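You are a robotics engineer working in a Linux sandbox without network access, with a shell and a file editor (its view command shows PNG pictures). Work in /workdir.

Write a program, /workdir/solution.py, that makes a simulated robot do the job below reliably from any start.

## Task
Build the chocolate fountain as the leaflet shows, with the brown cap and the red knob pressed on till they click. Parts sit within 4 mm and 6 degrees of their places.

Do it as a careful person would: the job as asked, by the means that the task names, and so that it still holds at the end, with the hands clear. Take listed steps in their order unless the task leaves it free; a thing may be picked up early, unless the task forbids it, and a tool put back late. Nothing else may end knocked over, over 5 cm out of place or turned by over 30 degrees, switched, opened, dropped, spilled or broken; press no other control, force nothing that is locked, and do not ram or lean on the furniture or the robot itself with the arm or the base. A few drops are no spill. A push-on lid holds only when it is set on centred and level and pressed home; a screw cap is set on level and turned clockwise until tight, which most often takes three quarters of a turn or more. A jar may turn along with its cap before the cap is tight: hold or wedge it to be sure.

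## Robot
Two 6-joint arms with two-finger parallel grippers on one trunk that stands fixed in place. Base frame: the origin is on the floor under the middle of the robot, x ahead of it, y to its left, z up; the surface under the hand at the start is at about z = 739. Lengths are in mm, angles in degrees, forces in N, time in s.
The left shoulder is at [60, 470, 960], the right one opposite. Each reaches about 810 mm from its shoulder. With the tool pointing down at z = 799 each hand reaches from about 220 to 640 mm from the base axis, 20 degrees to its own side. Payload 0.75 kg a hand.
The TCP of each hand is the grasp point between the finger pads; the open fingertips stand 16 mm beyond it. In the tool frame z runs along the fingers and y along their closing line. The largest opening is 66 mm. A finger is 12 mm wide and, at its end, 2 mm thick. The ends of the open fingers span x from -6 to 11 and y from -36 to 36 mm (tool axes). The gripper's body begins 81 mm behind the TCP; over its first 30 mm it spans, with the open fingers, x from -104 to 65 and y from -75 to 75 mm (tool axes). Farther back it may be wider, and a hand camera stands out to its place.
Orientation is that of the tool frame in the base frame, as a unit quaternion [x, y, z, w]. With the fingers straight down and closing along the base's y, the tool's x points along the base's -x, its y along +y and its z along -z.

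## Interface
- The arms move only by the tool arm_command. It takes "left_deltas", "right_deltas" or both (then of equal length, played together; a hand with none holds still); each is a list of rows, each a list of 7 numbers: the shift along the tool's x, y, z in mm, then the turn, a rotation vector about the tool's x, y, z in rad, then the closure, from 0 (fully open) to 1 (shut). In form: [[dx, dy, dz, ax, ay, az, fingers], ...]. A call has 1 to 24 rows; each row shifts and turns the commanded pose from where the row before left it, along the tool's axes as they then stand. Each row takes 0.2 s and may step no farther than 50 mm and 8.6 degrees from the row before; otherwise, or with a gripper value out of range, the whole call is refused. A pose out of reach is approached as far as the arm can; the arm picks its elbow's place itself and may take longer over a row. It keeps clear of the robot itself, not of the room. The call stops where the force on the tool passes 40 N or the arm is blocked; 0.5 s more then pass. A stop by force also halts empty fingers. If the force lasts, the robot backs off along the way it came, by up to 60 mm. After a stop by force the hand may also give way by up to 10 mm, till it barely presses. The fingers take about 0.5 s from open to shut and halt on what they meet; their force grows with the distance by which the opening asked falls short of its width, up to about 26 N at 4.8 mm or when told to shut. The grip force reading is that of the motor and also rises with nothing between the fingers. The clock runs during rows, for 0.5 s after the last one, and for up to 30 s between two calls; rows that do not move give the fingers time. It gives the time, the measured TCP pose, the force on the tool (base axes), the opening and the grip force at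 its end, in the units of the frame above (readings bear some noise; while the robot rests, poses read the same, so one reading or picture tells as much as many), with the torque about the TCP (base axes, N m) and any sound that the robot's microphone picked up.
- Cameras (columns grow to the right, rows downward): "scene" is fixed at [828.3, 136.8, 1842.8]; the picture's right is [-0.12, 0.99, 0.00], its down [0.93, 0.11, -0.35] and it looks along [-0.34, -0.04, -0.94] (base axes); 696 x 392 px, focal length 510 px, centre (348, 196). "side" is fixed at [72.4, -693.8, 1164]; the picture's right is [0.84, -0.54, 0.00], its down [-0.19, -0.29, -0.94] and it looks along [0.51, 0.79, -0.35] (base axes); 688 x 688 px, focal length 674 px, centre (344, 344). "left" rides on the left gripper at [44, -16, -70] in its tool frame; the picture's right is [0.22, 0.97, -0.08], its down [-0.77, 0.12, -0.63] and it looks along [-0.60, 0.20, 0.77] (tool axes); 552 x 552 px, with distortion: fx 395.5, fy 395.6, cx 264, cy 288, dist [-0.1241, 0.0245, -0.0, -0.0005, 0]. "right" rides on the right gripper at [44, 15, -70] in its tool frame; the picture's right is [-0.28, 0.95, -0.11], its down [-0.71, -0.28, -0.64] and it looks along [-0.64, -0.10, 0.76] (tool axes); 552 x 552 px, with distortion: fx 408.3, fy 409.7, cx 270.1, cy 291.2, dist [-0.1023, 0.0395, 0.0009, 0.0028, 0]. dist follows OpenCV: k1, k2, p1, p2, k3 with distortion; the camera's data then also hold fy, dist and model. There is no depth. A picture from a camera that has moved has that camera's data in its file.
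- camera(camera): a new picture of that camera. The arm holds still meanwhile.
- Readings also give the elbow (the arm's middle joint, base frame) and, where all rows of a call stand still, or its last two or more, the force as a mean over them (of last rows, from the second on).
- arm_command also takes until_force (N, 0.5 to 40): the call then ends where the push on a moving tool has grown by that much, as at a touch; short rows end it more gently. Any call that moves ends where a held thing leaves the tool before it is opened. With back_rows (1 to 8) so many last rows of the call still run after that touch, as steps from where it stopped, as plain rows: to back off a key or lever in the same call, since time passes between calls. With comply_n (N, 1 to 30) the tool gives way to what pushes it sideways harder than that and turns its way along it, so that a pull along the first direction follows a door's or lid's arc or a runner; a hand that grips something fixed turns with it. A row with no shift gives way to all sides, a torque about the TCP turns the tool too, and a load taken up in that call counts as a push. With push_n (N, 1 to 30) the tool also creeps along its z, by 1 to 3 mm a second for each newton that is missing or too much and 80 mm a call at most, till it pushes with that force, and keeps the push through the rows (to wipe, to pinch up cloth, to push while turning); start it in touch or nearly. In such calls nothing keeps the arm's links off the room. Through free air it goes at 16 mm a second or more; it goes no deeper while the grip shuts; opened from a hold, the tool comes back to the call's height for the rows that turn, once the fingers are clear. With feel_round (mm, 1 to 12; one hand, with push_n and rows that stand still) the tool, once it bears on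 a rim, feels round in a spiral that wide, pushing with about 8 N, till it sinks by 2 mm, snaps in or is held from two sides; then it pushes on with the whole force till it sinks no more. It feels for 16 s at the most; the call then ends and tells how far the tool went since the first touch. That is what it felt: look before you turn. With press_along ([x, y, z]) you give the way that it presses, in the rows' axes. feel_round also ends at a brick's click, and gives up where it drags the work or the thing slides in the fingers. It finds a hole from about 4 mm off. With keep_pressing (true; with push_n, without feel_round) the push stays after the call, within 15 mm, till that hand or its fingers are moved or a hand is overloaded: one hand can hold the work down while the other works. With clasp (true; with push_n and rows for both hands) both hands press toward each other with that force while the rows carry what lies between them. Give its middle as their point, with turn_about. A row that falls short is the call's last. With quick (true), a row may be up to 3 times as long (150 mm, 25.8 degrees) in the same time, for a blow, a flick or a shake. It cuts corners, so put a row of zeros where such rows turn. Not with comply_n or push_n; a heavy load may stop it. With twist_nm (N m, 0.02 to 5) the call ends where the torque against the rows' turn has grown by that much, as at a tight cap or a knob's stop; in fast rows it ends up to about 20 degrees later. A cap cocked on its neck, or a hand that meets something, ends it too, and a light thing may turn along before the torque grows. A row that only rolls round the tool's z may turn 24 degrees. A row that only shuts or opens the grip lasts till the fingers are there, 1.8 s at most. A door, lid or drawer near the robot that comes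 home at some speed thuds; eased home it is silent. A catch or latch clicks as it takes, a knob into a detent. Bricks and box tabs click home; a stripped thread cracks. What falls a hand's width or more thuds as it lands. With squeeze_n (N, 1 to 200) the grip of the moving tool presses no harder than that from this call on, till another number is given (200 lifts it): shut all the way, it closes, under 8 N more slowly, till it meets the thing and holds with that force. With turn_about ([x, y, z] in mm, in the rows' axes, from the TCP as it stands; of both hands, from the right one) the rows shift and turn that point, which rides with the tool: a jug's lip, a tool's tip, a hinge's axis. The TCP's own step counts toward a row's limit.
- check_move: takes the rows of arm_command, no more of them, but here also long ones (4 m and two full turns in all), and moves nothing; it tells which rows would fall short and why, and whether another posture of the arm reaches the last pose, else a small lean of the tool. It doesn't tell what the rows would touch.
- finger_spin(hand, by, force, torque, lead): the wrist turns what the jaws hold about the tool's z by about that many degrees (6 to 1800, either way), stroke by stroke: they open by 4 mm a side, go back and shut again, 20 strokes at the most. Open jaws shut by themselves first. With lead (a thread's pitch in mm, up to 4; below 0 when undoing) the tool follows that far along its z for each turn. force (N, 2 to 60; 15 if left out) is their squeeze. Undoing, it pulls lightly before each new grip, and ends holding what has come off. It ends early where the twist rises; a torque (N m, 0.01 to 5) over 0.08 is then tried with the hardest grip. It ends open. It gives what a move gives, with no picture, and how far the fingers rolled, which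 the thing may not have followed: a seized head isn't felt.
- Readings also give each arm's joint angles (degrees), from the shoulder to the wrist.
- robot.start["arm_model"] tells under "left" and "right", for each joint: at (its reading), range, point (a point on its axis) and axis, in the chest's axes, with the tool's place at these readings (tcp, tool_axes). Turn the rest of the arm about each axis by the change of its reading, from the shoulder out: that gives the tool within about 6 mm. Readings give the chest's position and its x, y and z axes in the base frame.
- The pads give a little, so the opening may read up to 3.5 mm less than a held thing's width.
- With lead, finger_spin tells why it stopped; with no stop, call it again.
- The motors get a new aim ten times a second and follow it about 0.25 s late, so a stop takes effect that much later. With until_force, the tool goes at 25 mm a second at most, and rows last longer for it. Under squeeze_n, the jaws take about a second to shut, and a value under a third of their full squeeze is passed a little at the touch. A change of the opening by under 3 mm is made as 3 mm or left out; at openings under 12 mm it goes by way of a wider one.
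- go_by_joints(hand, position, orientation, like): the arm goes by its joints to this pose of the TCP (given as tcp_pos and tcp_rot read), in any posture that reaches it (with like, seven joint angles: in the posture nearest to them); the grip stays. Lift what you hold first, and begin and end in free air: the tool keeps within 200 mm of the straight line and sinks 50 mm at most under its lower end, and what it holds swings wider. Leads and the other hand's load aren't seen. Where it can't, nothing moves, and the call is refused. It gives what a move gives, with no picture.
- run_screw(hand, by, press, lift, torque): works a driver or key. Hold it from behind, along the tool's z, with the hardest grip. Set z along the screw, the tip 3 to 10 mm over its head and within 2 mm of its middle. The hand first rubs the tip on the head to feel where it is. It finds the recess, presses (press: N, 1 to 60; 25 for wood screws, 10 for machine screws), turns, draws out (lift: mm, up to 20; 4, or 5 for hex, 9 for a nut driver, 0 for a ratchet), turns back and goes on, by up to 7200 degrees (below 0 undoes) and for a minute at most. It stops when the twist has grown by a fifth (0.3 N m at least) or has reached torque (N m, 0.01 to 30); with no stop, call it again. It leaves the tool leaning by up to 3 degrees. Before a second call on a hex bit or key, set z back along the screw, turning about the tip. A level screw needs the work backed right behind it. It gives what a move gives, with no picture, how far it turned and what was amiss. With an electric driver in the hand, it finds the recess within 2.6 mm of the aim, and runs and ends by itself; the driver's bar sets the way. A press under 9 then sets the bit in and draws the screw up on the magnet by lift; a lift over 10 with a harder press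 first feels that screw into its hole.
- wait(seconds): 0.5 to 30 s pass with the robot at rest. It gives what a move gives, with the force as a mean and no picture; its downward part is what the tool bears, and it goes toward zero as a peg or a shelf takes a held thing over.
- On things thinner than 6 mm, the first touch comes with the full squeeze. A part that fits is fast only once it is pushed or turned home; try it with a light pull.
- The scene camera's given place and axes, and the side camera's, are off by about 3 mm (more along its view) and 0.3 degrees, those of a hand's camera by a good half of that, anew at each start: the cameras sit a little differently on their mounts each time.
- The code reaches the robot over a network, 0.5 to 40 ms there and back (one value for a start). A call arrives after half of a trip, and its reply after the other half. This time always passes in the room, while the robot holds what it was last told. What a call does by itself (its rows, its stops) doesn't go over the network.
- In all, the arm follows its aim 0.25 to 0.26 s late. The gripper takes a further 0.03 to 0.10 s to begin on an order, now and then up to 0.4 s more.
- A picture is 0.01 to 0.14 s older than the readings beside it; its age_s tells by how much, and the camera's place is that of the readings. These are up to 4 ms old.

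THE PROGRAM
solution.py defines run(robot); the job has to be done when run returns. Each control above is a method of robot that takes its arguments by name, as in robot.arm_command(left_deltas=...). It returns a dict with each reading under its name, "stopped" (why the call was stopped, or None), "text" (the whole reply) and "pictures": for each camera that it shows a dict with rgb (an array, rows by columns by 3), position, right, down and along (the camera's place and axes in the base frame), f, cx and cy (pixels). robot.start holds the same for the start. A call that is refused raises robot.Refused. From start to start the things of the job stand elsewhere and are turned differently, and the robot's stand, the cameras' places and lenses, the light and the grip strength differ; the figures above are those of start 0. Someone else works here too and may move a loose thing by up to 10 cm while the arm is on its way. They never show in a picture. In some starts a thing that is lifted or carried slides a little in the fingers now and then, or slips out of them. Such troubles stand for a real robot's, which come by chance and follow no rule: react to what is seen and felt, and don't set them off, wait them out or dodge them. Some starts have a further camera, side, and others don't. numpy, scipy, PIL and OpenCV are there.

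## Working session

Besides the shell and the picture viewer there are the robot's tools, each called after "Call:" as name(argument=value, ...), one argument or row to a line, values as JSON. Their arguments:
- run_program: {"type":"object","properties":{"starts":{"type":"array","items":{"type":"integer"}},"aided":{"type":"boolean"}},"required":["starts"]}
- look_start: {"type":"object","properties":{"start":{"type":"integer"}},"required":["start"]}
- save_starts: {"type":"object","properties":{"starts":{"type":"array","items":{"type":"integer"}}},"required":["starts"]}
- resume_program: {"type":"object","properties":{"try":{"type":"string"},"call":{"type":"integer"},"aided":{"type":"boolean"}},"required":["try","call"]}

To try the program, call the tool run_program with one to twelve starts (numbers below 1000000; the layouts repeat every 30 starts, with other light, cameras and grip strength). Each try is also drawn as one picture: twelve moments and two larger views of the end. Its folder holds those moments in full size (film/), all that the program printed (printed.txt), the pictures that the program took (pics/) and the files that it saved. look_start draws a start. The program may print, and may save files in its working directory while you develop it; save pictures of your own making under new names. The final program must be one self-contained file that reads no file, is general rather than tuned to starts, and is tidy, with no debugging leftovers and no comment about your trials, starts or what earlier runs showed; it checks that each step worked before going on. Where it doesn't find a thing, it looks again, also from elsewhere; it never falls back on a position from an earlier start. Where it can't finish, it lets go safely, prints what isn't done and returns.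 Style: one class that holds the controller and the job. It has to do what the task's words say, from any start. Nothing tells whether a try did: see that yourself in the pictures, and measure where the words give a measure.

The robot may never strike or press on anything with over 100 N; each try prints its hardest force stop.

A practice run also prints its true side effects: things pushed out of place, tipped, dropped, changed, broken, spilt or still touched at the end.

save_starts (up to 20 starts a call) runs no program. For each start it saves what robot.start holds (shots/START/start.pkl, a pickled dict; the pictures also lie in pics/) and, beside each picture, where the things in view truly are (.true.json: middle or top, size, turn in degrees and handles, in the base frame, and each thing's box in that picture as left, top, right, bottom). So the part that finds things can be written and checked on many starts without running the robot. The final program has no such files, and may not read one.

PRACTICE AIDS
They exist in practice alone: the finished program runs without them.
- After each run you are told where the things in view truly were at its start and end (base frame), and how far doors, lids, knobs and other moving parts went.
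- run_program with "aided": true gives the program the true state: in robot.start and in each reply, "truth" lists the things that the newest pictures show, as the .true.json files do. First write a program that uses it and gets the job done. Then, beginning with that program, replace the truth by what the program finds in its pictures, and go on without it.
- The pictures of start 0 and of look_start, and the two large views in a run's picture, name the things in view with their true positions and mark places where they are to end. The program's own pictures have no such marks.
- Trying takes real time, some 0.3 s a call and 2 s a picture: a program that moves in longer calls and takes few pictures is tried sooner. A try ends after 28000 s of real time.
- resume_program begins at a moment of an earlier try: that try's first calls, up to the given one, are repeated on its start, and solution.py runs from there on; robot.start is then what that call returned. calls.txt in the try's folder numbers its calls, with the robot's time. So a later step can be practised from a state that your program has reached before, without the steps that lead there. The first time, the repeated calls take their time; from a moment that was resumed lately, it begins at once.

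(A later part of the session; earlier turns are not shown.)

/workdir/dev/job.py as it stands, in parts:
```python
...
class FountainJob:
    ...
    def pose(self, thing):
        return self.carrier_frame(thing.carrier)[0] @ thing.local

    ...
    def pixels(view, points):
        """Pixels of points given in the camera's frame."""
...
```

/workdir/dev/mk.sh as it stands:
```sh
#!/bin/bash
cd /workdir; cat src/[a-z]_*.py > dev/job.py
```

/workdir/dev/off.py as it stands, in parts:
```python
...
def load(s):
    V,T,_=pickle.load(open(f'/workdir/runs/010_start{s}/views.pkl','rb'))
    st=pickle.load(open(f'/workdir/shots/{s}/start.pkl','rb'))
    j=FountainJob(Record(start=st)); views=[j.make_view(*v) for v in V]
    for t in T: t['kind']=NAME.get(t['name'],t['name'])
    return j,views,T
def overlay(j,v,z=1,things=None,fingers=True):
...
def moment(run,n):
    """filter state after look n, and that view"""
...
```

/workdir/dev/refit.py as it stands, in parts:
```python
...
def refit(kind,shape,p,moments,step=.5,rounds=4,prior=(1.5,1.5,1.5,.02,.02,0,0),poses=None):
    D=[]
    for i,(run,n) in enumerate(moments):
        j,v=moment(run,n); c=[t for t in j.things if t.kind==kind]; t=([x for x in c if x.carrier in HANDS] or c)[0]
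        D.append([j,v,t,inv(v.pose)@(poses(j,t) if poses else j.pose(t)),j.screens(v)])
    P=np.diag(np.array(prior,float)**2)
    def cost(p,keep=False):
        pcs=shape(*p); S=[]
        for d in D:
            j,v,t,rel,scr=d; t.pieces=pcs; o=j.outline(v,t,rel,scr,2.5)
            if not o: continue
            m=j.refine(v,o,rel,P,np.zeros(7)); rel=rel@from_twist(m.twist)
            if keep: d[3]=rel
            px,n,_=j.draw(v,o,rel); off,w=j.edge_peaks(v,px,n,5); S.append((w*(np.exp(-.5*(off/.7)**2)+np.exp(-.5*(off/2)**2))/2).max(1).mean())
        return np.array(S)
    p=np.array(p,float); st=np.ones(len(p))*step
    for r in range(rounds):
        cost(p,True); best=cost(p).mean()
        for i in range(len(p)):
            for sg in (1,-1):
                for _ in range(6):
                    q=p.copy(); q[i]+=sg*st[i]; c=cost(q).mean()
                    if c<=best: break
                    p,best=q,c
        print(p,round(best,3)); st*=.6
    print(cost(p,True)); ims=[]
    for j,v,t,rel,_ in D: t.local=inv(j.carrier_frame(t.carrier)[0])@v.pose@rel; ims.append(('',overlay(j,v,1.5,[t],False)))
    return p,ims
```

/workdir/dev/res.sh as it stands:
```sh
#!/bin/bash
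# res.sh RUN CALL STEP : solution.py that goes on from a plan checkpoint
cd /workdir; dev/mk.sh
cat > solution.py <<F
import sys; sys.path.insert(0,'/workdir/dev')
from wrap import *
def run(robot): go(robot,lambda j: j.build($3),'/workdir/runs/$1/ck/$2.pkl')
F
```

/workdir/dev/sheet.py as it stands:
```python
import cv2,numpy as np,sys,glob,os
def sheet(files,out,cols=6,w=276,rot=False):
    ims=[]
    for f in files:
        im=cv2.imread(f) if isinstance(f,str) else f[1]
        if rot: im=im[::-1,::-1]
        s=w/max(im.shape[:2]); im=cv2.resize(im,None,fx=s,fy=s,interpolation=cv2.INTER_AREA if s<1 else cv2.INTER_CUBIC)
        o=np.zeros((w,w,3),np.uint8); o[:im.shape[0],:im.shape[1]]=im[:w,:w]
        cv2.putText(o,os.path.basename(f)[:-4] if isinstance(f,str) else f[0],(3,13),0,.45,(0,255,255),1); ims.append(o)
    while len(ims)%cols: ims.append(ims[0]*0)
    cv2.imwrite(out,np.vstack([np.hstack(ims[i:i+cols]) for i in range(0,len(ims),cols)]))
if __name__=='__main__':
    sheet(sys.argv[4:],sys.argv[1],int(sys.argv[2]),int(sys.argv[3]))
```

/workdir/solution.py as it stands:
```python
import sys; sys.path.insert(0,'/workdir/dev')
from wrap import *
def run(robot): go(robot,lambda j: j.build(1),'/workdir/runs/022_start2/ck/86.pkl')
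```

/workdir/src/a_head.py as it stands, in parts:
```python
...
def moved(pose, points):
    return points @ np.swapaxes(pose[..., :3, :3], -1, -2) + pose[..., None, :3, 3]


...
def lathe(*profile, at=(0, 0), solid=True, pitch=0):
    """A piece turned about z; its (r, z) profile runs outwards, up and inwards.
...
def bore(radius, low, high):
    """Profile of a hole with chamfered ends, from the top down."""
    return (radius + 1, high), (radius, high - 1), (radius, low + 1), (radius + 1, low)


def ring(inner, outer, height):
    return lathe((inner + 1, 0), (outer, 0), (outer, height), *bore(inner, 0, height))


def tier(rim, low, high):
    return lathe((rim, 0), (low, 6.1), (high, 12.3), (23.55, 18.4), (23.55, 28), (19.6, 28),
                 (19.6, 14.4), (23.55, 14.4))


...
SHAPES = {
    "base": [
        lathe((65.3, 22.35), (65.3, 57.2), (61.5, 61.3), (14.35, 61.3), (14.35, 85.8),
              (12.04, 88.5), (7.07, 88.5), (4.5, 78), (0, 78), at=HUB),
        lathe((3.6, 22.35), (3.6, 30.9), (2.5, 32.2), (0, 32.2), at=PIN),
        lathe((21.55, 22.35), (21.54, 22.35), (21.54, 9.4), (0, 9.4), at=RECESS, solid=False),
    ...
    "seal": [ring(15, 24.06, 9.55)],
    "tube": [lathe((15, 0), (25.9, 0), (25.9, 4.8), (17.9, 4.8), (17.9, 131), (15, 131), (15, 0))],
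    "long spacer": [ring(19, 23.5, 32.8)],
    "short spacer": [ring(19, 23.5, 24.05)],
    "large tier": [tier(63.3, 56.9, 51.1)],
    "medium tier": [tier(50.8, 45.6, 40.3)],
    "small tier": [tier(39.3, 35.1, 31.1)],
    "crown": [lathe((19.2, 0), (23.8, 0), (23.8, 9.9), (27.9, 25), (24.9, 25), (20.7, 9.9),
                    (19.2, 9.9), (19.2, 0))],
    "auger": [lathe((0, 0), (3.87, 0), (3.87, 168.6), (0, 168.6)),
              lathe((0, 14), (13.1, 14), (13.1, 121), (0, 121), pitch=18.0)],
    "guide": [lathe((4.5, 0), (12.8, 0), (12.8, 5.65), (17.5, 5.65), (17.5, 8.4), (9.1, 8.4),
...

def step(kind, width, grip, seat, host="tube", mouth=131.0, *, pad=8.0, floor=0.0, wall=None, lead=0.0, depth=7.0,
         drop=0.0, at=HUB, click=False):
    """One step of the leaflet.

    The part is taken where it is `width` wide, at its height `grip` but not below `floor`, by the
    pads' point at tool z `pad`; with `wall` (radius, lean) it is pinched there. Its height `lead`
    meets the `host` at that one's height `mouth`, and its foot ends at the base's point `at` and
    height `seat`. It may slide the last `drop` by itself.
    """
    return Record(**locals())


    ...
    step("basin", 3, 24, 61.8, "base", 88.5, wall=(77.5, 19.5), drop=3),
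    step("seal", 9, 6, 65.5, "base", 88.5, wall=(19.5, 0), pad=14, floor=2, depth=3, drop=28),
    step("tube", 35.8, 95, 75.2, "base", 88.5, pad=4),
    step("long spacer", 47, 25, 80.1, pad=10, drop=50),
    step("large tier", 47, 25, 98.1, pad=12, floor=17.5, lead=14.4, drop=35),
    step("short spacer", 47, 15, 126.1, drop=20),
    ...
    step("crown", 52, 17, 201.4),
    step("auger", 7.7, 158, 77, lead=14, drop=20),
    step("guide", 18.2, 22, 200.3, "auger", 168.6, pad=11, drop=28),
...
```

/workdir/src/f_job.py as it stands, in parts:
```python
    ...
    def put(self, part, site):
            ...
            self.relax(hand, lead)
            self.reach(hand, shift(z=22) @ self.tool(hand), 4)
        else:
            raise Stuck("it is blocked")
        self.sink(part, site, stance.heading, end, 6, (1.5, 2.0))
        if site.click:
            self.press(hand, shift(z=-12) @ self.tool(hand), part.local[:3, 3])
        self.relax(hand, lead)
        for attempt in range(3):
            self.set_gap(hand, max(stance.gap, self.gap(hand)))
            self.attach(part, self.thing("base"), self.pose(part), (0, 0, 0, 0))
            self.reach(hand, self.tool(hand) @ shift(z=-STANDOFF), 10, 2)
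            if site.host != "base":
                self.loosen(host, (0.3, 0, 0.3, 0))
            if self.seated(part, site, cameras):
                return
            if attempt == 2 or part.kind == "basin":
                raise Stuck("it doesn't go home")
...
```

```bash
cd /workdir; python3 -c "
import pickle;s=pickle.load(open('/workdir/shots/0/start.pkl','rb'));m=s['arm_model']['left'];print({k:(v if k in('range','at') else '') for k,v in m.items()} if isinstance(m,dict) else m)"; grep -h "at its end" runs/019_start5/log.txt | cut -c1-400; cd dev; python3 - <<'E'
from off import *
ims=[]
for s in (24,29,21):
    st=pickle.load(open(f'/workdir/shots/{s}/start.pkl','rb')); ims.append(np.asarray(st['pictures']['scene']['rgb'])[:,:,::-1][40:392,60:660])
cv2.imwrite('/workdir/tmp/a.jpg',np.hstack(ims))
E
```

```text
{'at': [17.5, 16.24, 0.0, 80.25, -0.06, 84.99, 17.39], 'range': [[-175.0, 175.0], [-104.0, 70.0], [0.0, 0.0], [2.0, 178.0], [-175.0, 175.0], [-105.0, 126.0], [-175.0, 175.0]], 'point': '', 'axis': '', 'slides': '', 'tcp': '', 'tool_axes': ''}
   #150 t202 l 3r [455.2  10.1 834.7] F [-1.1  1.8  4.1] gap 45.2 7.7   left hand out of reach, approached as far as the arm can: row 2 (row 2: joint 2 at its end (1 is at the shoulder); short by 5.0 mm and 0.0 degrees)
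```

View /workdir/tmp/a.jpg

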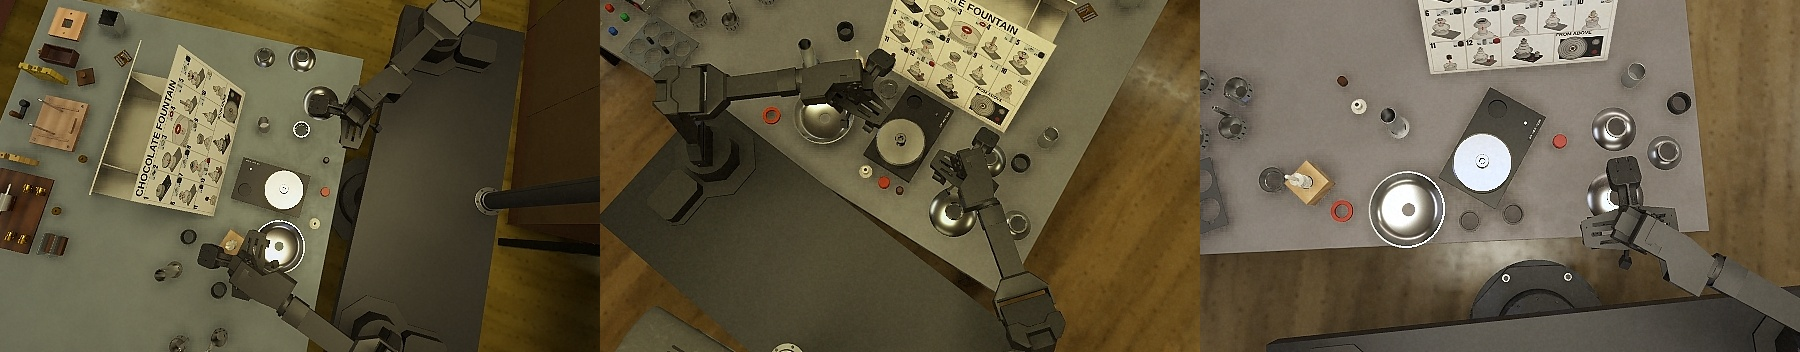

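```bash
cd /workdir; dev/res.sh 023_start2 270 4
```

```text
(no output)
```

Call:
resume_program(
  try="023_start2",
  call=270,
  aided=true,
)

```text
start 2: the program ran to its end; ended at 787 s after 415 calls; force stops 0; side effects: none; picture: runs/024_start2/film.png
truly, at the start (base frame, mm): fountain base middle [463.0, -12.0, 788.0], turned -180.0 degrees; fountain basin middle [417.0, 218.0, 761.0], turned -169.0 degrees; shaft seal middle [278.0, 436.0, 749.0], turned 39.0 degrees; tower tube middle [573.0, 245.0, 809.0], turned 10.0 degrees; long spacer middle [409.0, 426.0, 761.0], turned -147.0 degrees; large tier middle [456.0, -260.0, 758.0], turned -110.0 degrees; short spacer middle [588.0, 442.0, 756.0], turned -38.0 degrees; medium tier middle [391.0, -410.0, 758.0], turned 159.0 degrees; short spacer middle [665.0, 243.0, 756.0], turned -117.0 degrees; small tier middle [667.0, -382.0, 758.0], turned -42.0 degrees; tower crown middle [690.0, -492.0, 757.0], turned 53.0 degrees; white auger middle [559.0, 159.0, 834.0], turned 103.0 degrees; auger guide middle [290.0, -114.0, 759.0], turned -15.0 degrees; skewer cup middle [597.0, -217.0, 778.0], turned 22.0 degrees; auger cap middle [315.0, 9.0, 754.0], turned -1.0 degrees; switch knob middle [309.0, -172.0, 752.0], turned 27.0 degrees
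truly, at the end (base frame, mm): fountain base middle [463.0, -13.0, 788.0], turned -180.0 degrees; fountain basin middle [507.0, -13.0, 822.0], turned 114.0 degrees; shaft seal middle [508.0, -12.0, 814.0], turned -140.0 degrees; tower tube middle [508.0, -12.0, 884.0], turned 14.0 degrees; long spacer middle [509.0, -12.0, 840.0], turned -92.0 degrees; large tier middle [509.0, -12.0, 855.0], turned 168.0 degrees; short spacer middle [507.0, -12.0, 881.0], turned -174.0 degrees; medium tier middle [507.0, -12.0, 891.0], turned 82.0 degrees; short spacer middle [507.0, -12.0, 917.0], turned -114.0 degrees; small tier middle [507.0, -12.0, 929.0], turned -29.0 degrees; tower crown middle [508.0, -11.0, 955.0], turned 86.0 degrees; white auger middle [509.0, -12.0, 903.0], turned 27.0 degrees; auger guide middle [290.0, -114.0, 759.0], turned -15.0 degrees; skewer cup middle [597.0, -217.0, 778.0], turned 22.0 degrees; auger cap middle [315.0, 9.0, 754.0], turned -1.0 degrees; switch knob middle [309.0, -172.0, 752.0], turned 27.0 degrees
job.Stuck: it doesn't go home
```

```bash
cd /workdir; python3 dev/lg.py 024:2 270 | sed -e 's/short spacer/ss/g; s/large tier/lt/g; s/medium tier/mt/g; s/small tier/st/g' | uniq
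```

```text
TAKE @270 lt hand=right cost=0.35 drop=0.00 heading=140 rise=35 gap=66.00 tilt=45 #273 r: lt 0.78 #276 r: lt 0.79 #286 r: lt 0.81 #288 r: lt 0.80
TRUE lt [-52.9 -249.1 30.4] tilt 0 yaw 34 est [-48.7 -251. 30.1] tilt 0.3
PUT @288 lt lt #290 r: lt 0.77; tube - #292 l: lt 0.73; tube 0.77 #293 r: lt 0.76; tube - (45.6|-1.3,1.6) (42.8|-1.1,0.6) (36.3|0.,0.6) (31.0|-0.2,0.3) (26.7|0.1,-0.4) (20.8|-0.1,0.4) (13.6|0.4,0.9) #300 l: lt 0.77; tube 0.73 #301 r: lt 0.55; tube - (13.6|0.6,0.9) (11.6|0.3,-0.) (9.9|1.5,-0.8) (7.4|1.3,-1.5) (3.3|0.7,0.1) #306 l: lt 0.79; tube 0.71 #307 r: lt BAD 0.30; tube - (3.3|0.9,0.1) (2.3|-0.1,-0.1) (0.5|-0.6,-0.3) (-2.4|-0.4,-0.2) (-4.2|-1.,0.) (-5.9|-0.8,0.) (-9.1|-0.4,0.9) #314 l: lt 0.82; tube 0.70 #315 r: lt 0.79; tube 0.70 (-8.7|-0.5,0.7) (-13.6|-0.2,0.1) (-20.8|-0.4,0.1) (-26.0|0.1,0.5) (-32.5|-0.3,0.4) (-39.6|0.9,0.7) (-45.3|0.3,-0.2) (-51.3|0.6,0.2) (-56.0|0.,-0.5) (-62.4|0.2,-0.2) (-67.6|0.1,0.3) (-74.6|-0.4,0.2) (-80.3|-0.,0.7) (-85.9|-0.6,0.8) (-92.9|0.7,-0.4) #334 l: tube 0.79 #334 r: tube 0.80 -> likeliest 0.78 -> seated True
TRUE lt [0.5 2. 97.9] tilt 0 yaw 25 est [0.7 0.7 97.5] tilt 0.1
TAKE @334 ss hand=left cost=0.32 drop=0.00 heading=90 rise=35 gap=66.00 tilt=38 #337 l: spacer 0.91 #340 l: spacer 0.92 #346 l: spacer 0.87 #348 l: spacer 0.86
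TRUE ss [81.2 457.8 32.3] tilt 0 yaw 35 est [76. 458.3 32.4] tilt 0.1
PUT @348 ss ss #351 l: spacer 0.85; tube 0.67 #353 r: spacer 0.80; tube 0.67 #354 l: spacer 0.84; tube 0.65 (33.0|-1.8,0.5) (24.8|-0.9,-0.9) (20.3|-0.7,-0.4) (13.5|0.7,-0.1) #358 r: spacer 0.80; tube 0.65 #359 l: spacer 0.74; tube 0.67 (13.5|0.6,0.1) (13.1|0.9,0.7) (11.7|0.5,0.7) (9.5|0.7,0.5) (2.2|0.7,0.4) #364 r: spacer 0.78; tube 0.88 #365 l: spacer 0.71; tube - (2.3|0.7,0.4) (1.8|0.8,0.5) (-1.2|-0.3,-0.2) (-4.6|-0.1,-0.4) (-6.1|-0.4,-0.2) #370 r: spacer 0.80; tube 0.83 #371 l: spacer 0.85; tube - (-6.0|-0.6,-0.8) (-9.4|-0.1,-0.4) (-13.0|0.1,-0.3) (-17.8|-0.2,0.3) (-25.0|0.2,-0.4) (-31.4|0.8,-0.7) (-35.8|-0.3,0.2) (-42.1|0.4,-0.3) (-47.3|-0.6,-0.1) (-53.6|-0.8,-0.5) (-61.3|0.1,-0.7) (-66.3|0.3,0.) (-72.2|1.1,0.3) (-77.8|0.3,0.4) (-79.7|0.4,0.4) #390 r: tube 0.65 #390 l: tube 0.72 -> likeliest 0.72 -> seated True
TRUE ss [-0.5 1. 126.1] tilt 0 yaw 7 est [-0.4 0.2 125.] tilt 0.4
TAKE @390 mt hand=right cost=0.38 drop=0.00 heading=120 rise=35 gap=66.00 tilt=38 #393 r: mt 0.82 #396 r: mt 0.77 #400 r: mt 0.81 #402 r: mt 0.81
TRUE mt [-120.5 -399.3 33.4] tilt 0 yaw 15 est [-114.1 -401.9 32.6] tilt 0.3
PUT @402 mt mt #405 r: mt 0.79; tube - #407 l: mt 0.88; tube 0.83 #408 r: mt 0.78; tube - (41.1|1.3,1.) (35.7|0.5,0.4) (34.2|-0.4,-1.1) (26.9|0.,0.2) (23.2|-0.,0.6) (17.1|0.,0.5) (11.2|-0.1,0.1) #415 l: mt 0.82; tube - #416 r: mt 0.67; tube - (11.2|-0.2,-0.2) (8.6|0.1,0.) (7.2|0.1,-0.) (4.8|0.1,0.1) #420 l: mt 0.85; tube - #421 r: mt 0.64; tube - (4.8|0.,-0.1) (3.4|-0.2,-0.6) (-0.0|-0.2,-0.2) (-1.2|-0.1,-0.3) (-3.1|-0.1,-0.5) (-5.2|-0.6,-1.) (-9.0|-0.1,-0.3) #428 l: mt 0.87; tube 0.94 #429 r: mt 0.79; tube 0.65 (-8.7|-0.6,0.5) (-18.0|1.3,0.4) (-24.3|0.8,1.) (-27.3|0.4,0.4) (-32.8|-0.5,-0.1) (-37.5|-0.5,0.) (-45.1|-0.4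,0.2) (-50.3|1.,-1.1) (-56.3|-0.3,-0.2) #442 l: tube 0.66 #442 r: tube 0.71 -> likeliest 0.80 -> seated True
TRUE mt [0.5 1. 135.2] tilt 1 yaw 11 est [0.1 0.2 134.3] tilt 0.8
TAKE @442 ss hand=left cost=0.20 drop=0.00 heading=-50 rise=35 gap=66.00 tilt=38 #445 l: spacer 0.87 #448 l: spacer 0.85 #452 l: spacer 0.89 #455 l: spacer 0.88
TRUE ss [156.8 256.1 33.4] tilt 1 yaw 26 est [153.3 257.5 33.] tilt 0.9
PUT @455 ss ss #457 l: spacer 0.83; tube 0.71 #459 r: spacer 0.82; tube 0.53 #460 l: spacer 0.82; tube 0.65 (31.6|-1.7,0.9) (24.7|-1.4,-0.4) (17.1|-0.2,-0.6) (13.3|-0.2,-0.4) #464 r: spacer 0.80; tube 0.53 #465 l: spacer 0.65; tube 0.58 (13.2|-0.2,-0.4) (13.0|-0.3,0.) (9.5|0.,0.2) (5.3|0.3,0.2) #469 r: spacer 0.81; tube 0.80 #470 l: spacer 0.81; tube - (5.3|0.3,0.2) (0.8|0.9,-0.7) (1.4|0.6,0.2) (-0.4|0.6,0.8) (-4.0|0.3,0.) (-5.3|0.,-0.1) (-7.5|0.3,-0.2) #477 r: spacer 0.80; tube 0.83 #478 l: spacer 0.85; tube - (-8.1|-0.1,-0.9) (-12.9|-0.4,-1.1) (-16.9|0.4,0.8) (-19.8|-0.8,-0.4) (-26.3|-0.2,-1.2) (-32.1|-0.2,-0.3) (-36.6|0.5,-0.) (-42.3|0.,0.8) #490 r: tube 0.53 #490 l: tube 0.66 -> likeliest 0.76 -> seated True
TRUE ss [-0.5 1. 162.4] tilt 0 yaw 31 est [-0.3 -0.2 162.4] tilt 0.6
TAKE @490 st hand=right cost=0.16 drop=0.00 heading=30 rise=35 gap=66.00 tilt=38 #493 r: st 0.78 #496 r: st 0.78 #500 r: st 0.67 #502 r: st 0.74
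TRUE st [159.8 -375.1 29.4] tilt 1 yaw 30 est [164.6 -373. 28.6] tilt 0.9
PUT @502 st st #505 r: st 0.73; tube - #507 l: st 0.85; tube 0.68 #508 r: st 0.73; tube - (39.7|0.1,1.2) (37.1|-1.1,0.) (35.6|-0.8,-0.9) (31.6|-0.9,-1.2) (21.6|1.2,0.9) (17.5|0.3,-0.1) (13.9|-0.1,-0.7) #515 l: st 0.81; tube - #516 r: st BAD 0.32; tube - (13.9|0.1,-0.9) (9.6|0.9,-0.4) (7.6|1.,-0.1) (5.1|-0.2,-0.1) #520 l: st 0.82; tube - #521 r: st BAD 0.35; tube - (5.1|-0.1,-0.2) (3.4|-0.2,-0.1) (1.3|-0.5,0.1) (-1.2|-0.3,0.3) (-7.7|-0.,0.2) #526 l: st 0.89; tube - #527 r: st 0.82; tube - (-7.8|-0.1,-0.1) (-11.7|0.,-0.5) (-18.7|-0.3,-0.2) #534 l: tube 0.76 #534 r: tube 0.61 -> likeliest 0.85 -> seated True
TRUE st [0.5 -0. 172.5] tilt 1 yaw 9 est [-0.1 -0.1 171.8] tilt 1.5
TAKE @534 crown hand=right cost=0.11 drop=0.00 heading=10 rise=35 gap=66.00 tilt=38 #537 r: crown 0.73 #540 r: crown 0.82 #546 r: crown 0.72 #548 r: crown 0.76
TRUE crown [182. -485. 32.9] tilt 1 yaw 16 est [189.5 -482.6 31.7] tilt 0.8
PUT @548 crown crown #550 r: crown 0.77; tube 0.64 #552 l: crown 0.80; tube 0.64 #553 r: crown 0.74; tube 0.61 (13.8|-1.7,-0.4) #554 l: crown 0.80; tube 0.67 #555 r: crown 0.75; tube 0.64 (13.8|-1.7,-0.4) (11.7|-1.2,1.) (10.9|0.1,0.9) (8.4|0.2,0.3) (6.9|0.1,0.4) #560 l: crown 0.81; tube - #561 r: crown 0.68; tube - (6.9|0.1,0.3) (6.4|0.1,-0.7) (3.3|0.3,-0.5) (1.8|0.4,-0.4) (-3.4|-0.3,0.8) (-4.2|-0.6,0.) (-5.9|-0.3,0.3) (-6.8|-0.,-0.8) #569 l: crown 0.74; tube - #570 r: crown 0.74; tube - (-6.6|0.5,-0.2) #575 l: tube 0.81 #575 r: tube - -> likeliest 0.80 -> seated True
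TRUE crown [0.5 1. 200.2] tilt 0 yaw 15 est [0.8 0.8 199.5] tilt 0.2
TAKE @575 auger hand=left cost=0.40 drop=0.00 heading=-150 rise=75 gap=33.70 tilt=53 #578 l: auger - #580 l: auger 0.74 #587 l: auger - #589 l: auger -
TRUE auger [46.9 175.4 77.] tilt 0 yaw 31 est [45.4 176.9 77.2] tilt 0.4
PUT @589 auger auger #591 l: auger -; tube - #593 r: auger 0.71; tube 0.91 #594 l: auger 0.83; tube - (45.1|2.8,0.1) (38.4|0.7,0.5) (36.3|-0.1,1.5) (34.1|-2.7,-0.8) (26.1|-0.6,-1.3) (24.5|-0.8,0.7) (17.1|0.9,-0.9) (3.4|1.9,-1.4) #602 r: auger 0.66; tube - #603 l: auger 0.77; tube - #605 r: auger 0.65; tube - (3.7|2.2,-1.2) #606 r: auger 0.69; tube - #607 l: auger 0.74; tube - (3.7|2.2,-1.3) (1.4|1.7,-0.5) (-0.3|1.2,-1.1) (-3.7|0.6,-1.) (-4.9|-1.2,0.4) (-8.2|0.,-0.5) #613 r: auger 0.75; tube - #614 l: auger 0.70 sp1 su12 [-2. 0.6 0.2] [0.3 0.6]; tube - (-8.2|0.3,-1.8) (-14.2|-0.2,-1.5) (-20.0|0.5,-1.9) (-26.0|-0.,0.5) (-30.0|-0.8,0.8) (-33.8|-1.4,-1.1) (-40.5|0.2,0.2) (-49.0|0.3,-0.6) (-55.1|1.3,-0.9) (-61.6|0.9,-0.8) (-68.0|-0.2,-0.5) (-73.3|-1.3,-1.2) (-77.6|-0.5,-0.7) (-81.8|0.3,-0.5) (-89.8|0.2,-1.1) (-92.0|1.3,-1.2) (-99.0|-0.6,-2.) (-105.0|1.1,-0.1) (-111.1|0.7,0.5) (-113.9|-0.7,-1.2) #638 r: tube - #638 l: tube - -> likeliest 0.00 -> seated False
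TRUE auger [0.5 1. 76.] tilt 0 yaw 27 est [0. 0. 77.] tilt 0.0
TAMP @638 left auger auger
PRESS @647 left [503.6 1.8 1003.6] [8.6 -0. 15.7] #658 r: tube - #658 l: tube - -> likeliest 0.00 -> seated False
TRUE auger [0.5 1. 76.] tilt 0 yaw 27 est [0. 0. 77.] tilt 0.0
TAMP @658 left auger auger -> reach False
PRESS @671 left [503.7 1.9 1003.6] [8.6 -0. 15.7] #685 r: tube - #685 l: tube - -> likeliest 0.00 -> seated False
TRUE auger [0.5 1. 76.] tilt 0 yaw 27 est [0. 0. 77.] tilt 0.0
STUCK in put it doesn't go home
Stuck("it doesn't go home")
END calls 685 t 787.3
```

```bash
cd /workdir/dev; cat >> off.py <<'E'
def crop(run,n,kind,size=400,z=None,r=None,ov=False):
    j,v=moment(run,n); c=[t for t in j.things if t.kind==kind]; t=min(c,key=lambda t:norm(j.pose(t)[:3,3]-v.pose[:3,3]))
    P=moved(inv(v.pose)@j.pose(t),np.array([[0,0,t.middle[2] if z is None else z]])*j.scale); p=j.pixels(v,P)[0]; r=int((r or t.bound*1.1)*v.focal[0]/P[0,2])
    k=size/(2*r); im=overlay(j,v,k,[t],False) if ov else cv2.resize((255*(v.rgb[:,:,::-1]/255.)**.7).astype(np.uint8),None,fx=k,fy=k,interpolation=cv2.INTER_CUBIC)
    return cv2.getRectSubPix(im,(size,size),tuple(map(float,p*k)))[::-1,::-1]
def grid(ims,cols=4,f='/workdir/tmp/a.jpg'):
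    while len(ims)%cols: ims.append(ims[0]*0)
    cv2.imwrite(f,np.vstack([np.hstack(ims[i:i+cols]) for i in range(0,len(ims),cols)]))
E
python3 - <<'E'
from off import *
R='024:2'
grid([crop(R,292,'large tier'),crop(R,288,'large tier'),crop(R,346,'short spacer'),crop(R,552,'crown'),crop(R,540,'crown'),crop('023:2',184,'tube',z=10,r=35),crop('023:2',203,'tube',z=125,r=30),crop(R,638,'auger',z=150,r=30),crop(R,593,'auger',z=20,r=35),crop(R,593,'auger',z=130,r=45),crop(R,496,'small tier'),crop(R,507,'small tier')])
E
```

```text
(no output)
```

View /workdir/tmp/a.jpg

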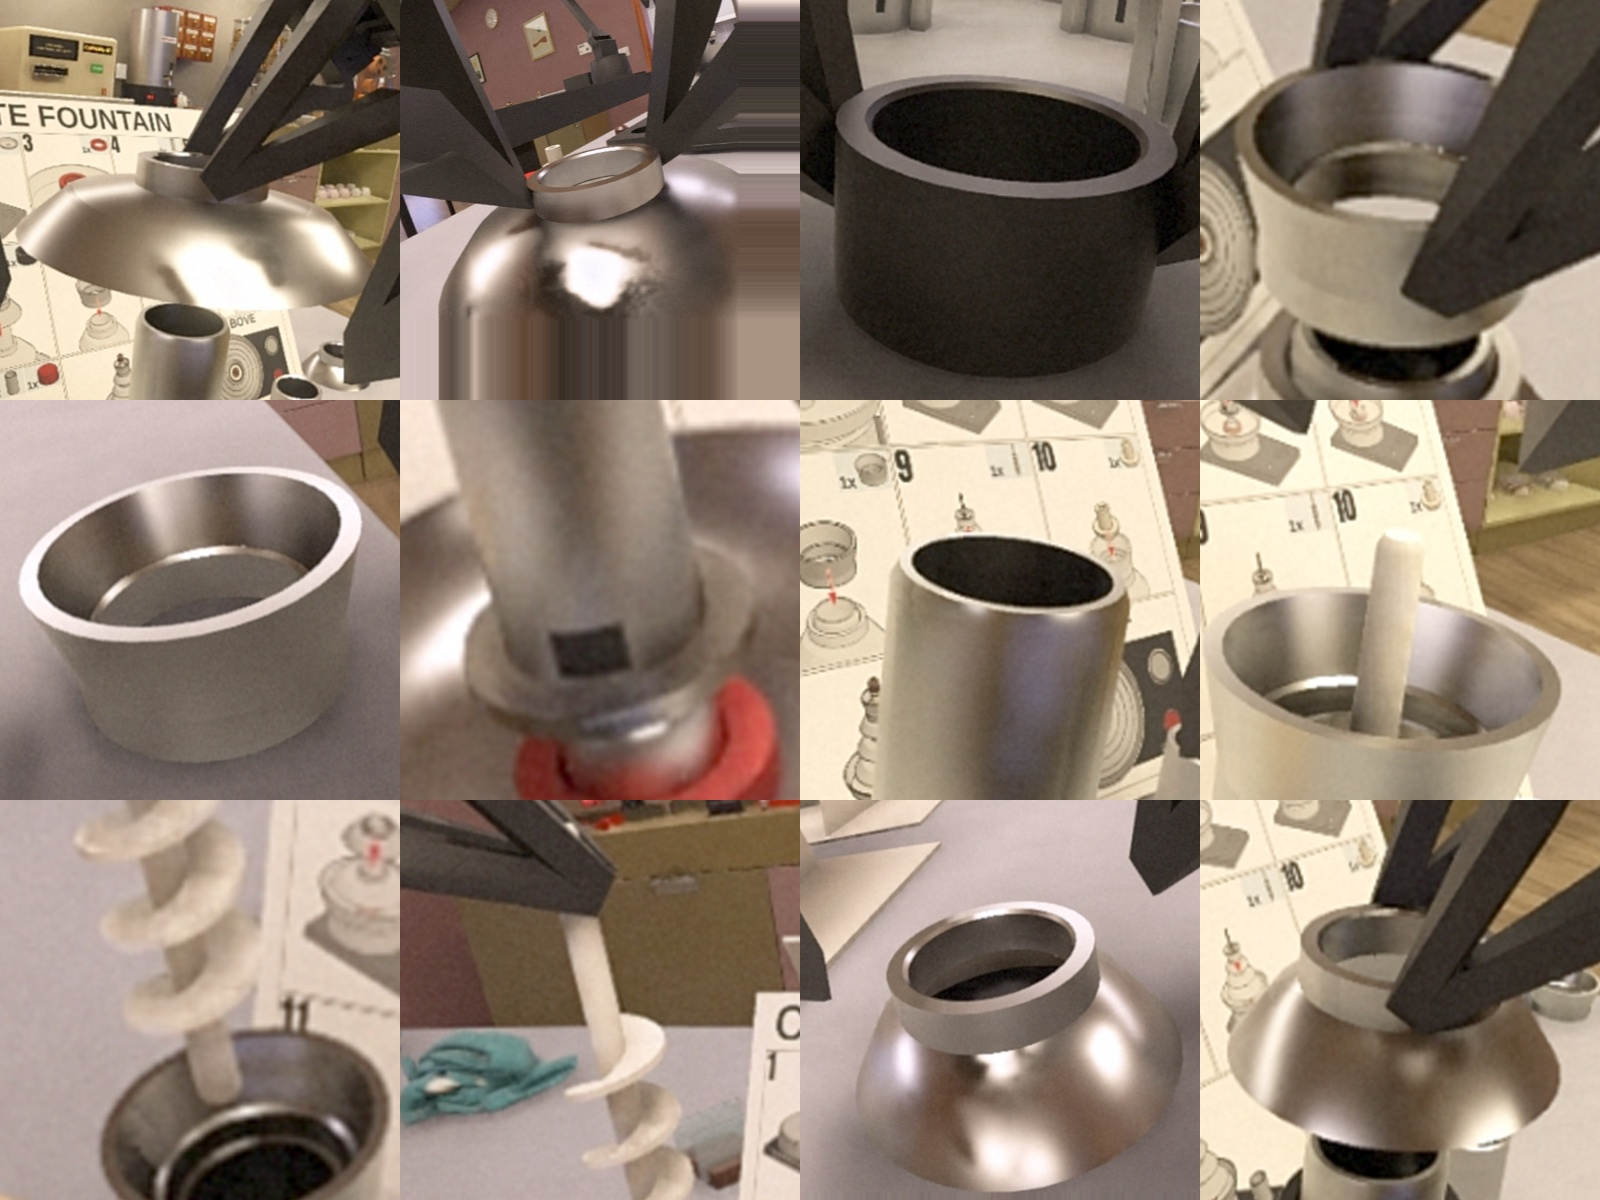

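```bash
cd /workdir; export OMP_NUM_THREADS=1; sed -i 's/t=(\[x for x in c if x.carrier in HANDS\] or c)\[0\]/t=min(c,key=lambda t:norm(j.pose(t)[:3,3]-v.pose[:3,3])-999*(t.carrier in HANDS))/; s/print(p,round(best,3)); st/st/; s/print(cost(p,True)); ims/print(kind,p,cost(p,True),flush=True); ims/' dev/refit.py
cat > dev/t16.py <<'E'
from refit import *
R='024:2'; M=lambda r,*n:[(r,k) for k in n]
if sys.argv[1]=='a':
    refit('tube',lambda a,b,c,d,e,f,g:[lathe((15,0),(a,0),(a,b),(c,b),(c,g-d),(e,g),(f,g),(15,0))],(25.9,4.8,17.9,3.5,16.3,15,131),M('023:2',158,161,168,174,184,188,195,220,230)+M(R,292,334,358,364),.3)
    refit('short spacer',lambda a,b,c:[ring(a,b,c)],(18.9,23.5,24.05),M(R,337,340,346,353,445,452,459),.3)
    refit('long spacer',lambda a,b,c:[ring(a,b,c)],(18.9,23.5,32.8),M('023:2',207,209,213,220,230),.3)
    refit('crown',lambda a,b,c,d,e,f,g,h:[lathe((a+1,0),(b,0),(b,c),(d,e),(f,e),(g,h),(a,h-1),(a,1),(a+1,0))],(19,23.8,9.9,27.9,25,24.9,20.3,9.9),M(R,537,540,546,552,554,560,575,638),.3)
else:
    T=lambda a,b,c,d,e,f,g,h:[lathe((a,0),(b,d/3),(c,2*d/3),(e,d),(e,f),*bore(g,h,f),(e,h))]
    refit('large tier',T,(63.3,56.9,51.1,18.4,23.55,28,19,14.4),M(R,273,276,286,292,300,314,334),.3)
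    refit('medium tier',T,(50.8,45.6,40.3,18.4,23.55,28,19,14.4),M(R,393,396,400,407,415,428,442),.3)
    refit('small tier',T,(39.3,35.1,31.1,18.4,23.55,28,19,14.4),M(R,493,496,500,507,515,526,534),.3)
    refit('auger',lambda a,b,c,d,e:[lathe((0,0),(a,0),(a,166.5),(a-1.2,168.6),(0,168.6)),lathe((0,b),(c,b),(c,d),(0,d),pitch=18+e/10)],(3.87,14,13.1,121,0),M(R,580,593,594,602,605,606),.5,prior=(1.5,1.5,1.5,.02,.02,.2,0))
E
python3 dev/t16.py a & python3 dev/t16.py b; wait
```

```text
large tier [63.62 56.83 50.5  18.29 23.55 28.   18.74 15.3 ] [0.84 0.8  0.79 0.7  0.76 0.83 0.83]
tube [ 25.72   5.17  17.9    2.86  16.53  14.89 131.3 ] [0.91 0.85 0.88 0.83 0.81 0.81 0.84 0.7  0.69 0.77 0.87 0.79 0.89]
short spacer [18.66 23.49 24.05] [0.94 0.89 0.84 0.88 0.9  0.81]
medium tier [50.92 45.48 40.44 18.4  23.49 28.   18.7  15.37] [0.85 0.8  0.78 0.88 0.86 0.85 0.78]
long spacer [18.67 23.5  32.76] [0.96 0.93 0.9  0.81 0.84]
small tier [39.42 35.16 31.1  18.4  23.49 28.06 18.7  15.48] [0.81 0.79 0.66 0.86 0.89 0.87 0.82]
crown [18.82 23.68  7.85 27.96 25.06 24.9  20.3  11.53] [0.71 0.84 0.74 0.83 0.83 0.85 0.84 0.8 ]
auger [  3.87  14.1   13.1  119.82   0.48] [0.76 0.66 0.84 0.69 0.74 0.75]
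```

```bash
cd /workdir; python3 - <<'E'
s=open('src/a_head.py').read()
def rep(a,b):
    global s
    assert a in s,a
    s=s.replace(a,b)
rep('''    return lathe((rim, 0), (low, 6.1), (high, 12.3), (23.55, 18.4), (23.55, 28), (19.6, 28),
                 (19.6, 14.4), (23.55, 14.4))''','''    return lathe((rim, 0), (low, 6.1), (high, 12.25), (23.5, 18.4), (23.5, 28), *bore(18.7, 15.3, 28), (23.5, 15.3))''')
rep('''[lathe((15, 0), (25.9, 0), (25.9, 4.8), (17.9, 4.8), (17.9, 131), (15, 131), (15, 0))]''','''[lathe((15, 0), (25.8, 0), (25.8, 5), (17.9, 5), (17.9, 128.4), (16.5, 131.2), (14.9, 131.2), (15, 0))]''')
rep('ring(19, 23.5, 32.8)','ring(18.7, 23.5, 32.8)'); rep('ring(19, 23.5, 24.05)','ring(18.7, 23.5, 24.05)')
rep('63.3, 56.9, 51.1','63.5, 56.9, 50.6'); rep('50.8, 45.6, 40.3','50.9, 45.5, 40.4'); rep('39.3, 35.1, 31.1','39.4, 35.15, 31.1')
rep('''[lathe((19.2, 0), (23.8, 0), (23.8, 9.9), (27.9, 25), (24.9, 25), (20.7, 9.9),
                    (19.2, 9.9), (19.2, 0))]''','''[lathe((19.8, 0), (23.65, 0), (23.65, 9), (27.95, 25), (24.9, 25), *bore(18.8, 0, 11.3))]''')
rep('''[lathe((0, 0), (3.87, 0), (3.87, 168.6), (0, 168.6)),
              lathe((0, 14), (13.1, 14), (13.1, 121), (0, 121), pitch=18.0)],''','''[lathe((0, 0), (3.87, 0), (3.87, 166.8), (2.7, 168.6), (0, 168.6)),
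              lathe((0, 14), (13.1, 14), (13.1, 120), (0, 120), pitch=18.05)],
    "auger tip": [lathe((3.87, 135), (3.87, 166.8), (2.7, 168.6), (0, 168.6))],''')
rep('mouth=131.0','mouth=131.2')
for a,b in [('65.5, "base"','65.3, "base"'),('75.2,','75,'),('80.1,','80,'),('98.1,','97.5,'),('126.1,','125.4,'),('135.8,','134.3,'),('163.8,','162.4,'),('173.4,','171.6,'),('201.4)','199.5, depth=4)'),('158, 77,','158, 76,'),('200.3,','200.6,'),('lead=14.4','lead=15.3')]: rep(a,b)
open('src/a_head.py','w').write(s)
s=open('src/f_job.py').read()
rep('''        for attempt in range(3):
            self.set_gap''','''        if part.kind == "auger":
            part.pieces = SHAPES["auger tip"]
        for attempt in range(3):
            self.set_gap''')
open('src/f_job.py','w').write(s)
E
dev/res.sh 024_start2 589 10
```

```text
(no output)
```

Call:
resume_program(
  try="024_start2",
  call=589,
  aided=true,
)

```text
start 2: the program ran to its end; ended at 966 s after 230 calls; force stops 0; side effects: fo tip is still touched; picture: runs/025_start2/film.png
truly, at the start (base frame, mm): fountain base middle [463.0, -12.0, 788.0], turned -180.0 degrees; fountain basin middle [417.0, 218.0, 761.0], turned -169.0 degrees; shaft seal middle [278.0, 436.0, 749.0], turned 39.0 degrees; tower tube middle [573.0, 245.0, 809.0], turned 10.0 degrees; long spacer middle [409.0, 426.0, 761.0], turned -147.0 degrees; large tier middle [456.0, -260.0, 758.0], turned -110.0 degrees; short spacer middle [588.0, 442.0, 756.0], turned -38.0 degrees; medium tier middle [391.0, -410.0, 758.0], turned 159.0 degrees; short spacer middle [665.0, 243.0, 756.0], turned -117.0 degrees; small tier middle [667.0, -382.0, 758.0], turned -42.0 degrees; tower crown middle [690.0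, -492.0, 757.0], turned 53.0 degrees; white auger middle [559.0, 159.0, 834.0], turned 103.0 degrees; auger guide middle [290.0, -114.0, 759.0], turned -15.0 degrees; skewer cup middle [597.0, -217.0, 778.0], turned 22.0 degrees; auger cap middle [315.0, 9.0, 754.0], turned -1.0 degrees; switch knob middle [309.0, -172.0, 752.0], turned 27.0 degrees
truly, at the end (base frame, mm): fountain base middle [463.0, -13.0, 788.0], turned -180.0 degrees; fountain basin middle [507.0, -13.0, 822.0], turned 114.0 degrees; tower tube middle [508.0, -12.0, 884.0], turned 14.0 degrees; long spacer middle [509.0, -12.0, 840.0], turned -91.0 degrees; large tier middle [509.0, -12.0, 855.0], turned 167.0 degrees; short spacer middle [507.0, -13.0, 881.0], turned -174.0 degrees; medium tier middle [508.0, -12.0, 891.0], turned 80.0 degrees; short spacer middle [507.0, -12.0, 917.0], turned -115.0 degrees; small tier middle [507.0, -12.0, 929.0], turned -31.0 degrees; tower crown middle [509.0, -12.0, 955.0], turned 84.0 degrees; white auger middle [509.0, -12.0, 903.0], turned 29.0 degrees; auger guide middle [508.0, -13.0, 958.0], turned -156.0 degrees; skewer cup middle [597.0, -217.0, 778.0], turned 22.0 degrees; auger cap middle [497.0, -8.0, 1022.0], turned -6.0 degrees; switch knob middle [309.0, -172.0, 752.0], turned 27.0 degrees; auger holder middle [559.0, 159.0, 773.0], turned -92.0 degrees
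job.Stuck: it is blocked
```

```bash
cd /workdir; python3 dev/lg.py 025:2 625 760 | uniq
```

```text
 (-63.6|-0.5,0.) (-68.2|0.6,-0.7) (-73.5|0.8,0.5) (-79.7|-0.,-1.1) (-85.1|-0.4,-0.7) (-91.5|-0.3,-1.7) (-96.5|1.,-0.6) (-102.4|0.9,-1.) (-105.1|-0.3,-1.2) (-112.4|0.7,-1.2) (-114.7|0.8,-0.7) #640 r: tube - #640 l: tube - -> likeliest 0.87 -> seated True
TRUE auger [-0.5 -0. 76.] tilt 0 yaw 25 est [0.6 -0.2 75.1] tilt 0.2
TAKE @640 guide hand=right cost=0.36 drop=0.00 heading=-180 rise=35 gap=44.20 tilt=45 #643 r: guide 0.90 #646 r: guide 0.89 #656 r: guide 0.81 #658 r: guide 0.76
TRUE guide [-220.3 -104.9 32.9] tilt 1 yaw 22 est [-218.4 -107.3 32.8] tilt 0.8
PUT @658 guide guide #661 r: guide 0.74; auger 0.80 #663 l: guide 0.81; auger 0.73 #664 r: guide 0.67; auger 0.76 (33.2|-1.4,0.6) (29.2|-1.6,0.5) (24.8|-0.3,-0.3) (17.7|0.3,0.5) (15.5|-0.1,0.) (10.3|0.4,0.3) #670 l: guide 0.70; auger 0.68 #671 r: guide BAD 0.28; auger 0.69 (10.6|0.3,0.2) (9.6|0.1,0.1) (7.1|-0.6,-0.7) (4.4|-0.,-0.5) #675 l: guide 0.75; auger 0.74 #676 r: guide 0.65; auger 0.72 (4.4|-0.1,-0.5) (1.9|-0.,-0.3) (-3.3|0.3,-0.5) (-2.8|-0.6,-1.3) (-9.0|0.6,-0.1) #681 l: guide 0.75; auger 0.71 sp2 su26 [0.1 0.1 -0.] [-1.7 1.9] #682 r: guide 0.73; auger BAD 0.12 (-9.3|-2.9,4.8) (-12.0|-1.7,1.9) (-17.7|-0.6,0.2) (-22.8|-0.2,-0.3) (-26.8|-0.3,-1.) #691 l: auger - #691 r: auger - -> likeliest 0.85 -> seated True
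TRUE guide [0.5 -0. 201.3] tilt 0 yaw 30 est [0.7 -0.2 200.4] tilt 0.6
TAKE @691 cap hand=right cost=2.80 drop=0.00 heading=50 rise=35 gap=46.90 tilt=38 #694 r: cap 0.89 #697 r: cap 0.92 #701 r: cap 0.81 #703 r: cap 0.80
TRUE cap [-198.1 22.2 33.2] tilt 1 yaw 0 est [-198.7 19.1 33.1] tilt 1.3
PUT @703 cap cap #705 r: cap 0.92; auger BAD 0.29 #707 l: cap 0.87; auger 0.44 #708 r: cap 0.91; auger BAD 0.25 (30.2|-2.8,1.4) (26.7|-0.7,-0.3) (23.7|-0.1,-0.) (19.2|0.4,0.6) (11.4|0.3,0.2) #713 l: cap 0.90; auger 0.44 #714 r: cap 0.92; auger BAD 0.31 (11.4|0.7,-0.4) (10.1|-0.5,-0.1) (4.6|0.7,0.2) #717 l: cap 0.81; auger 0.73 #718 r: cap 0.82; auger BAD 0.35 (4.7|0.6,0.2) (5.5|0.,-0.9) (3.9|-0.,-0.6) (0.3|0.9,0.1) (0.5|0.1,-0.6) J (0.1|-1.7,-0.8) (0.2|-0.5,0. F5) J (0.3|1.8,1.7) J (0.8|-0.3,1.8) -> sink False #731 l: cap 0.84; auger 0.56 sp2 su14 [-0.1 0.1 0.] [-1.4 -1.2] #732 r: cap 0.92; auger BAD 0.39 #736 l: cap 0.88; auger 0.55 #737 r: cap 0.89; auger BAD 0.19 (23.7|-6.4,0.7) (9.1|-3.,0.4) #739 l: cap 0.88; auger 0.46 #740 r: cap 0.92; auger BAD 0.12 sp2 su13 [0.4 -0.3 0.8] [-0.1 0.1] (9.1|-3.,0.3) (7.7|-0.4,1.4) (6.1|1.4,0.5) #743 l: cap 0.81; auger 0.51 #744 r: cap 0.91; auger BAD 0.31 (6.2|1.3,0.4) (6.6|0.7,0.4) (2.8|0.8,-0.4) (0.4|-0.3,-1.1) (0.6|0.1,-0.6) (0.6|0.1,-0.7) J (0.5|0.7,0.3) J (0.5|0.4,0.4) J (1.3|3.4,-1.3) -> sink False #757 l: cap 0.89; auger 0.62 #758 r: cap 0.91; auger -
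```

```bash
cd /workdir/dev; python3 - <<'E'
from off import *
R='025:2'
grid([crop(R,n,'auger',z=160,r=35,ov=o) for n,o in((681,1),(707,0),(717,0),(717,1),(718,0),(718,1),(731,0),(732,0))])
E
```

```text
(no output)
```

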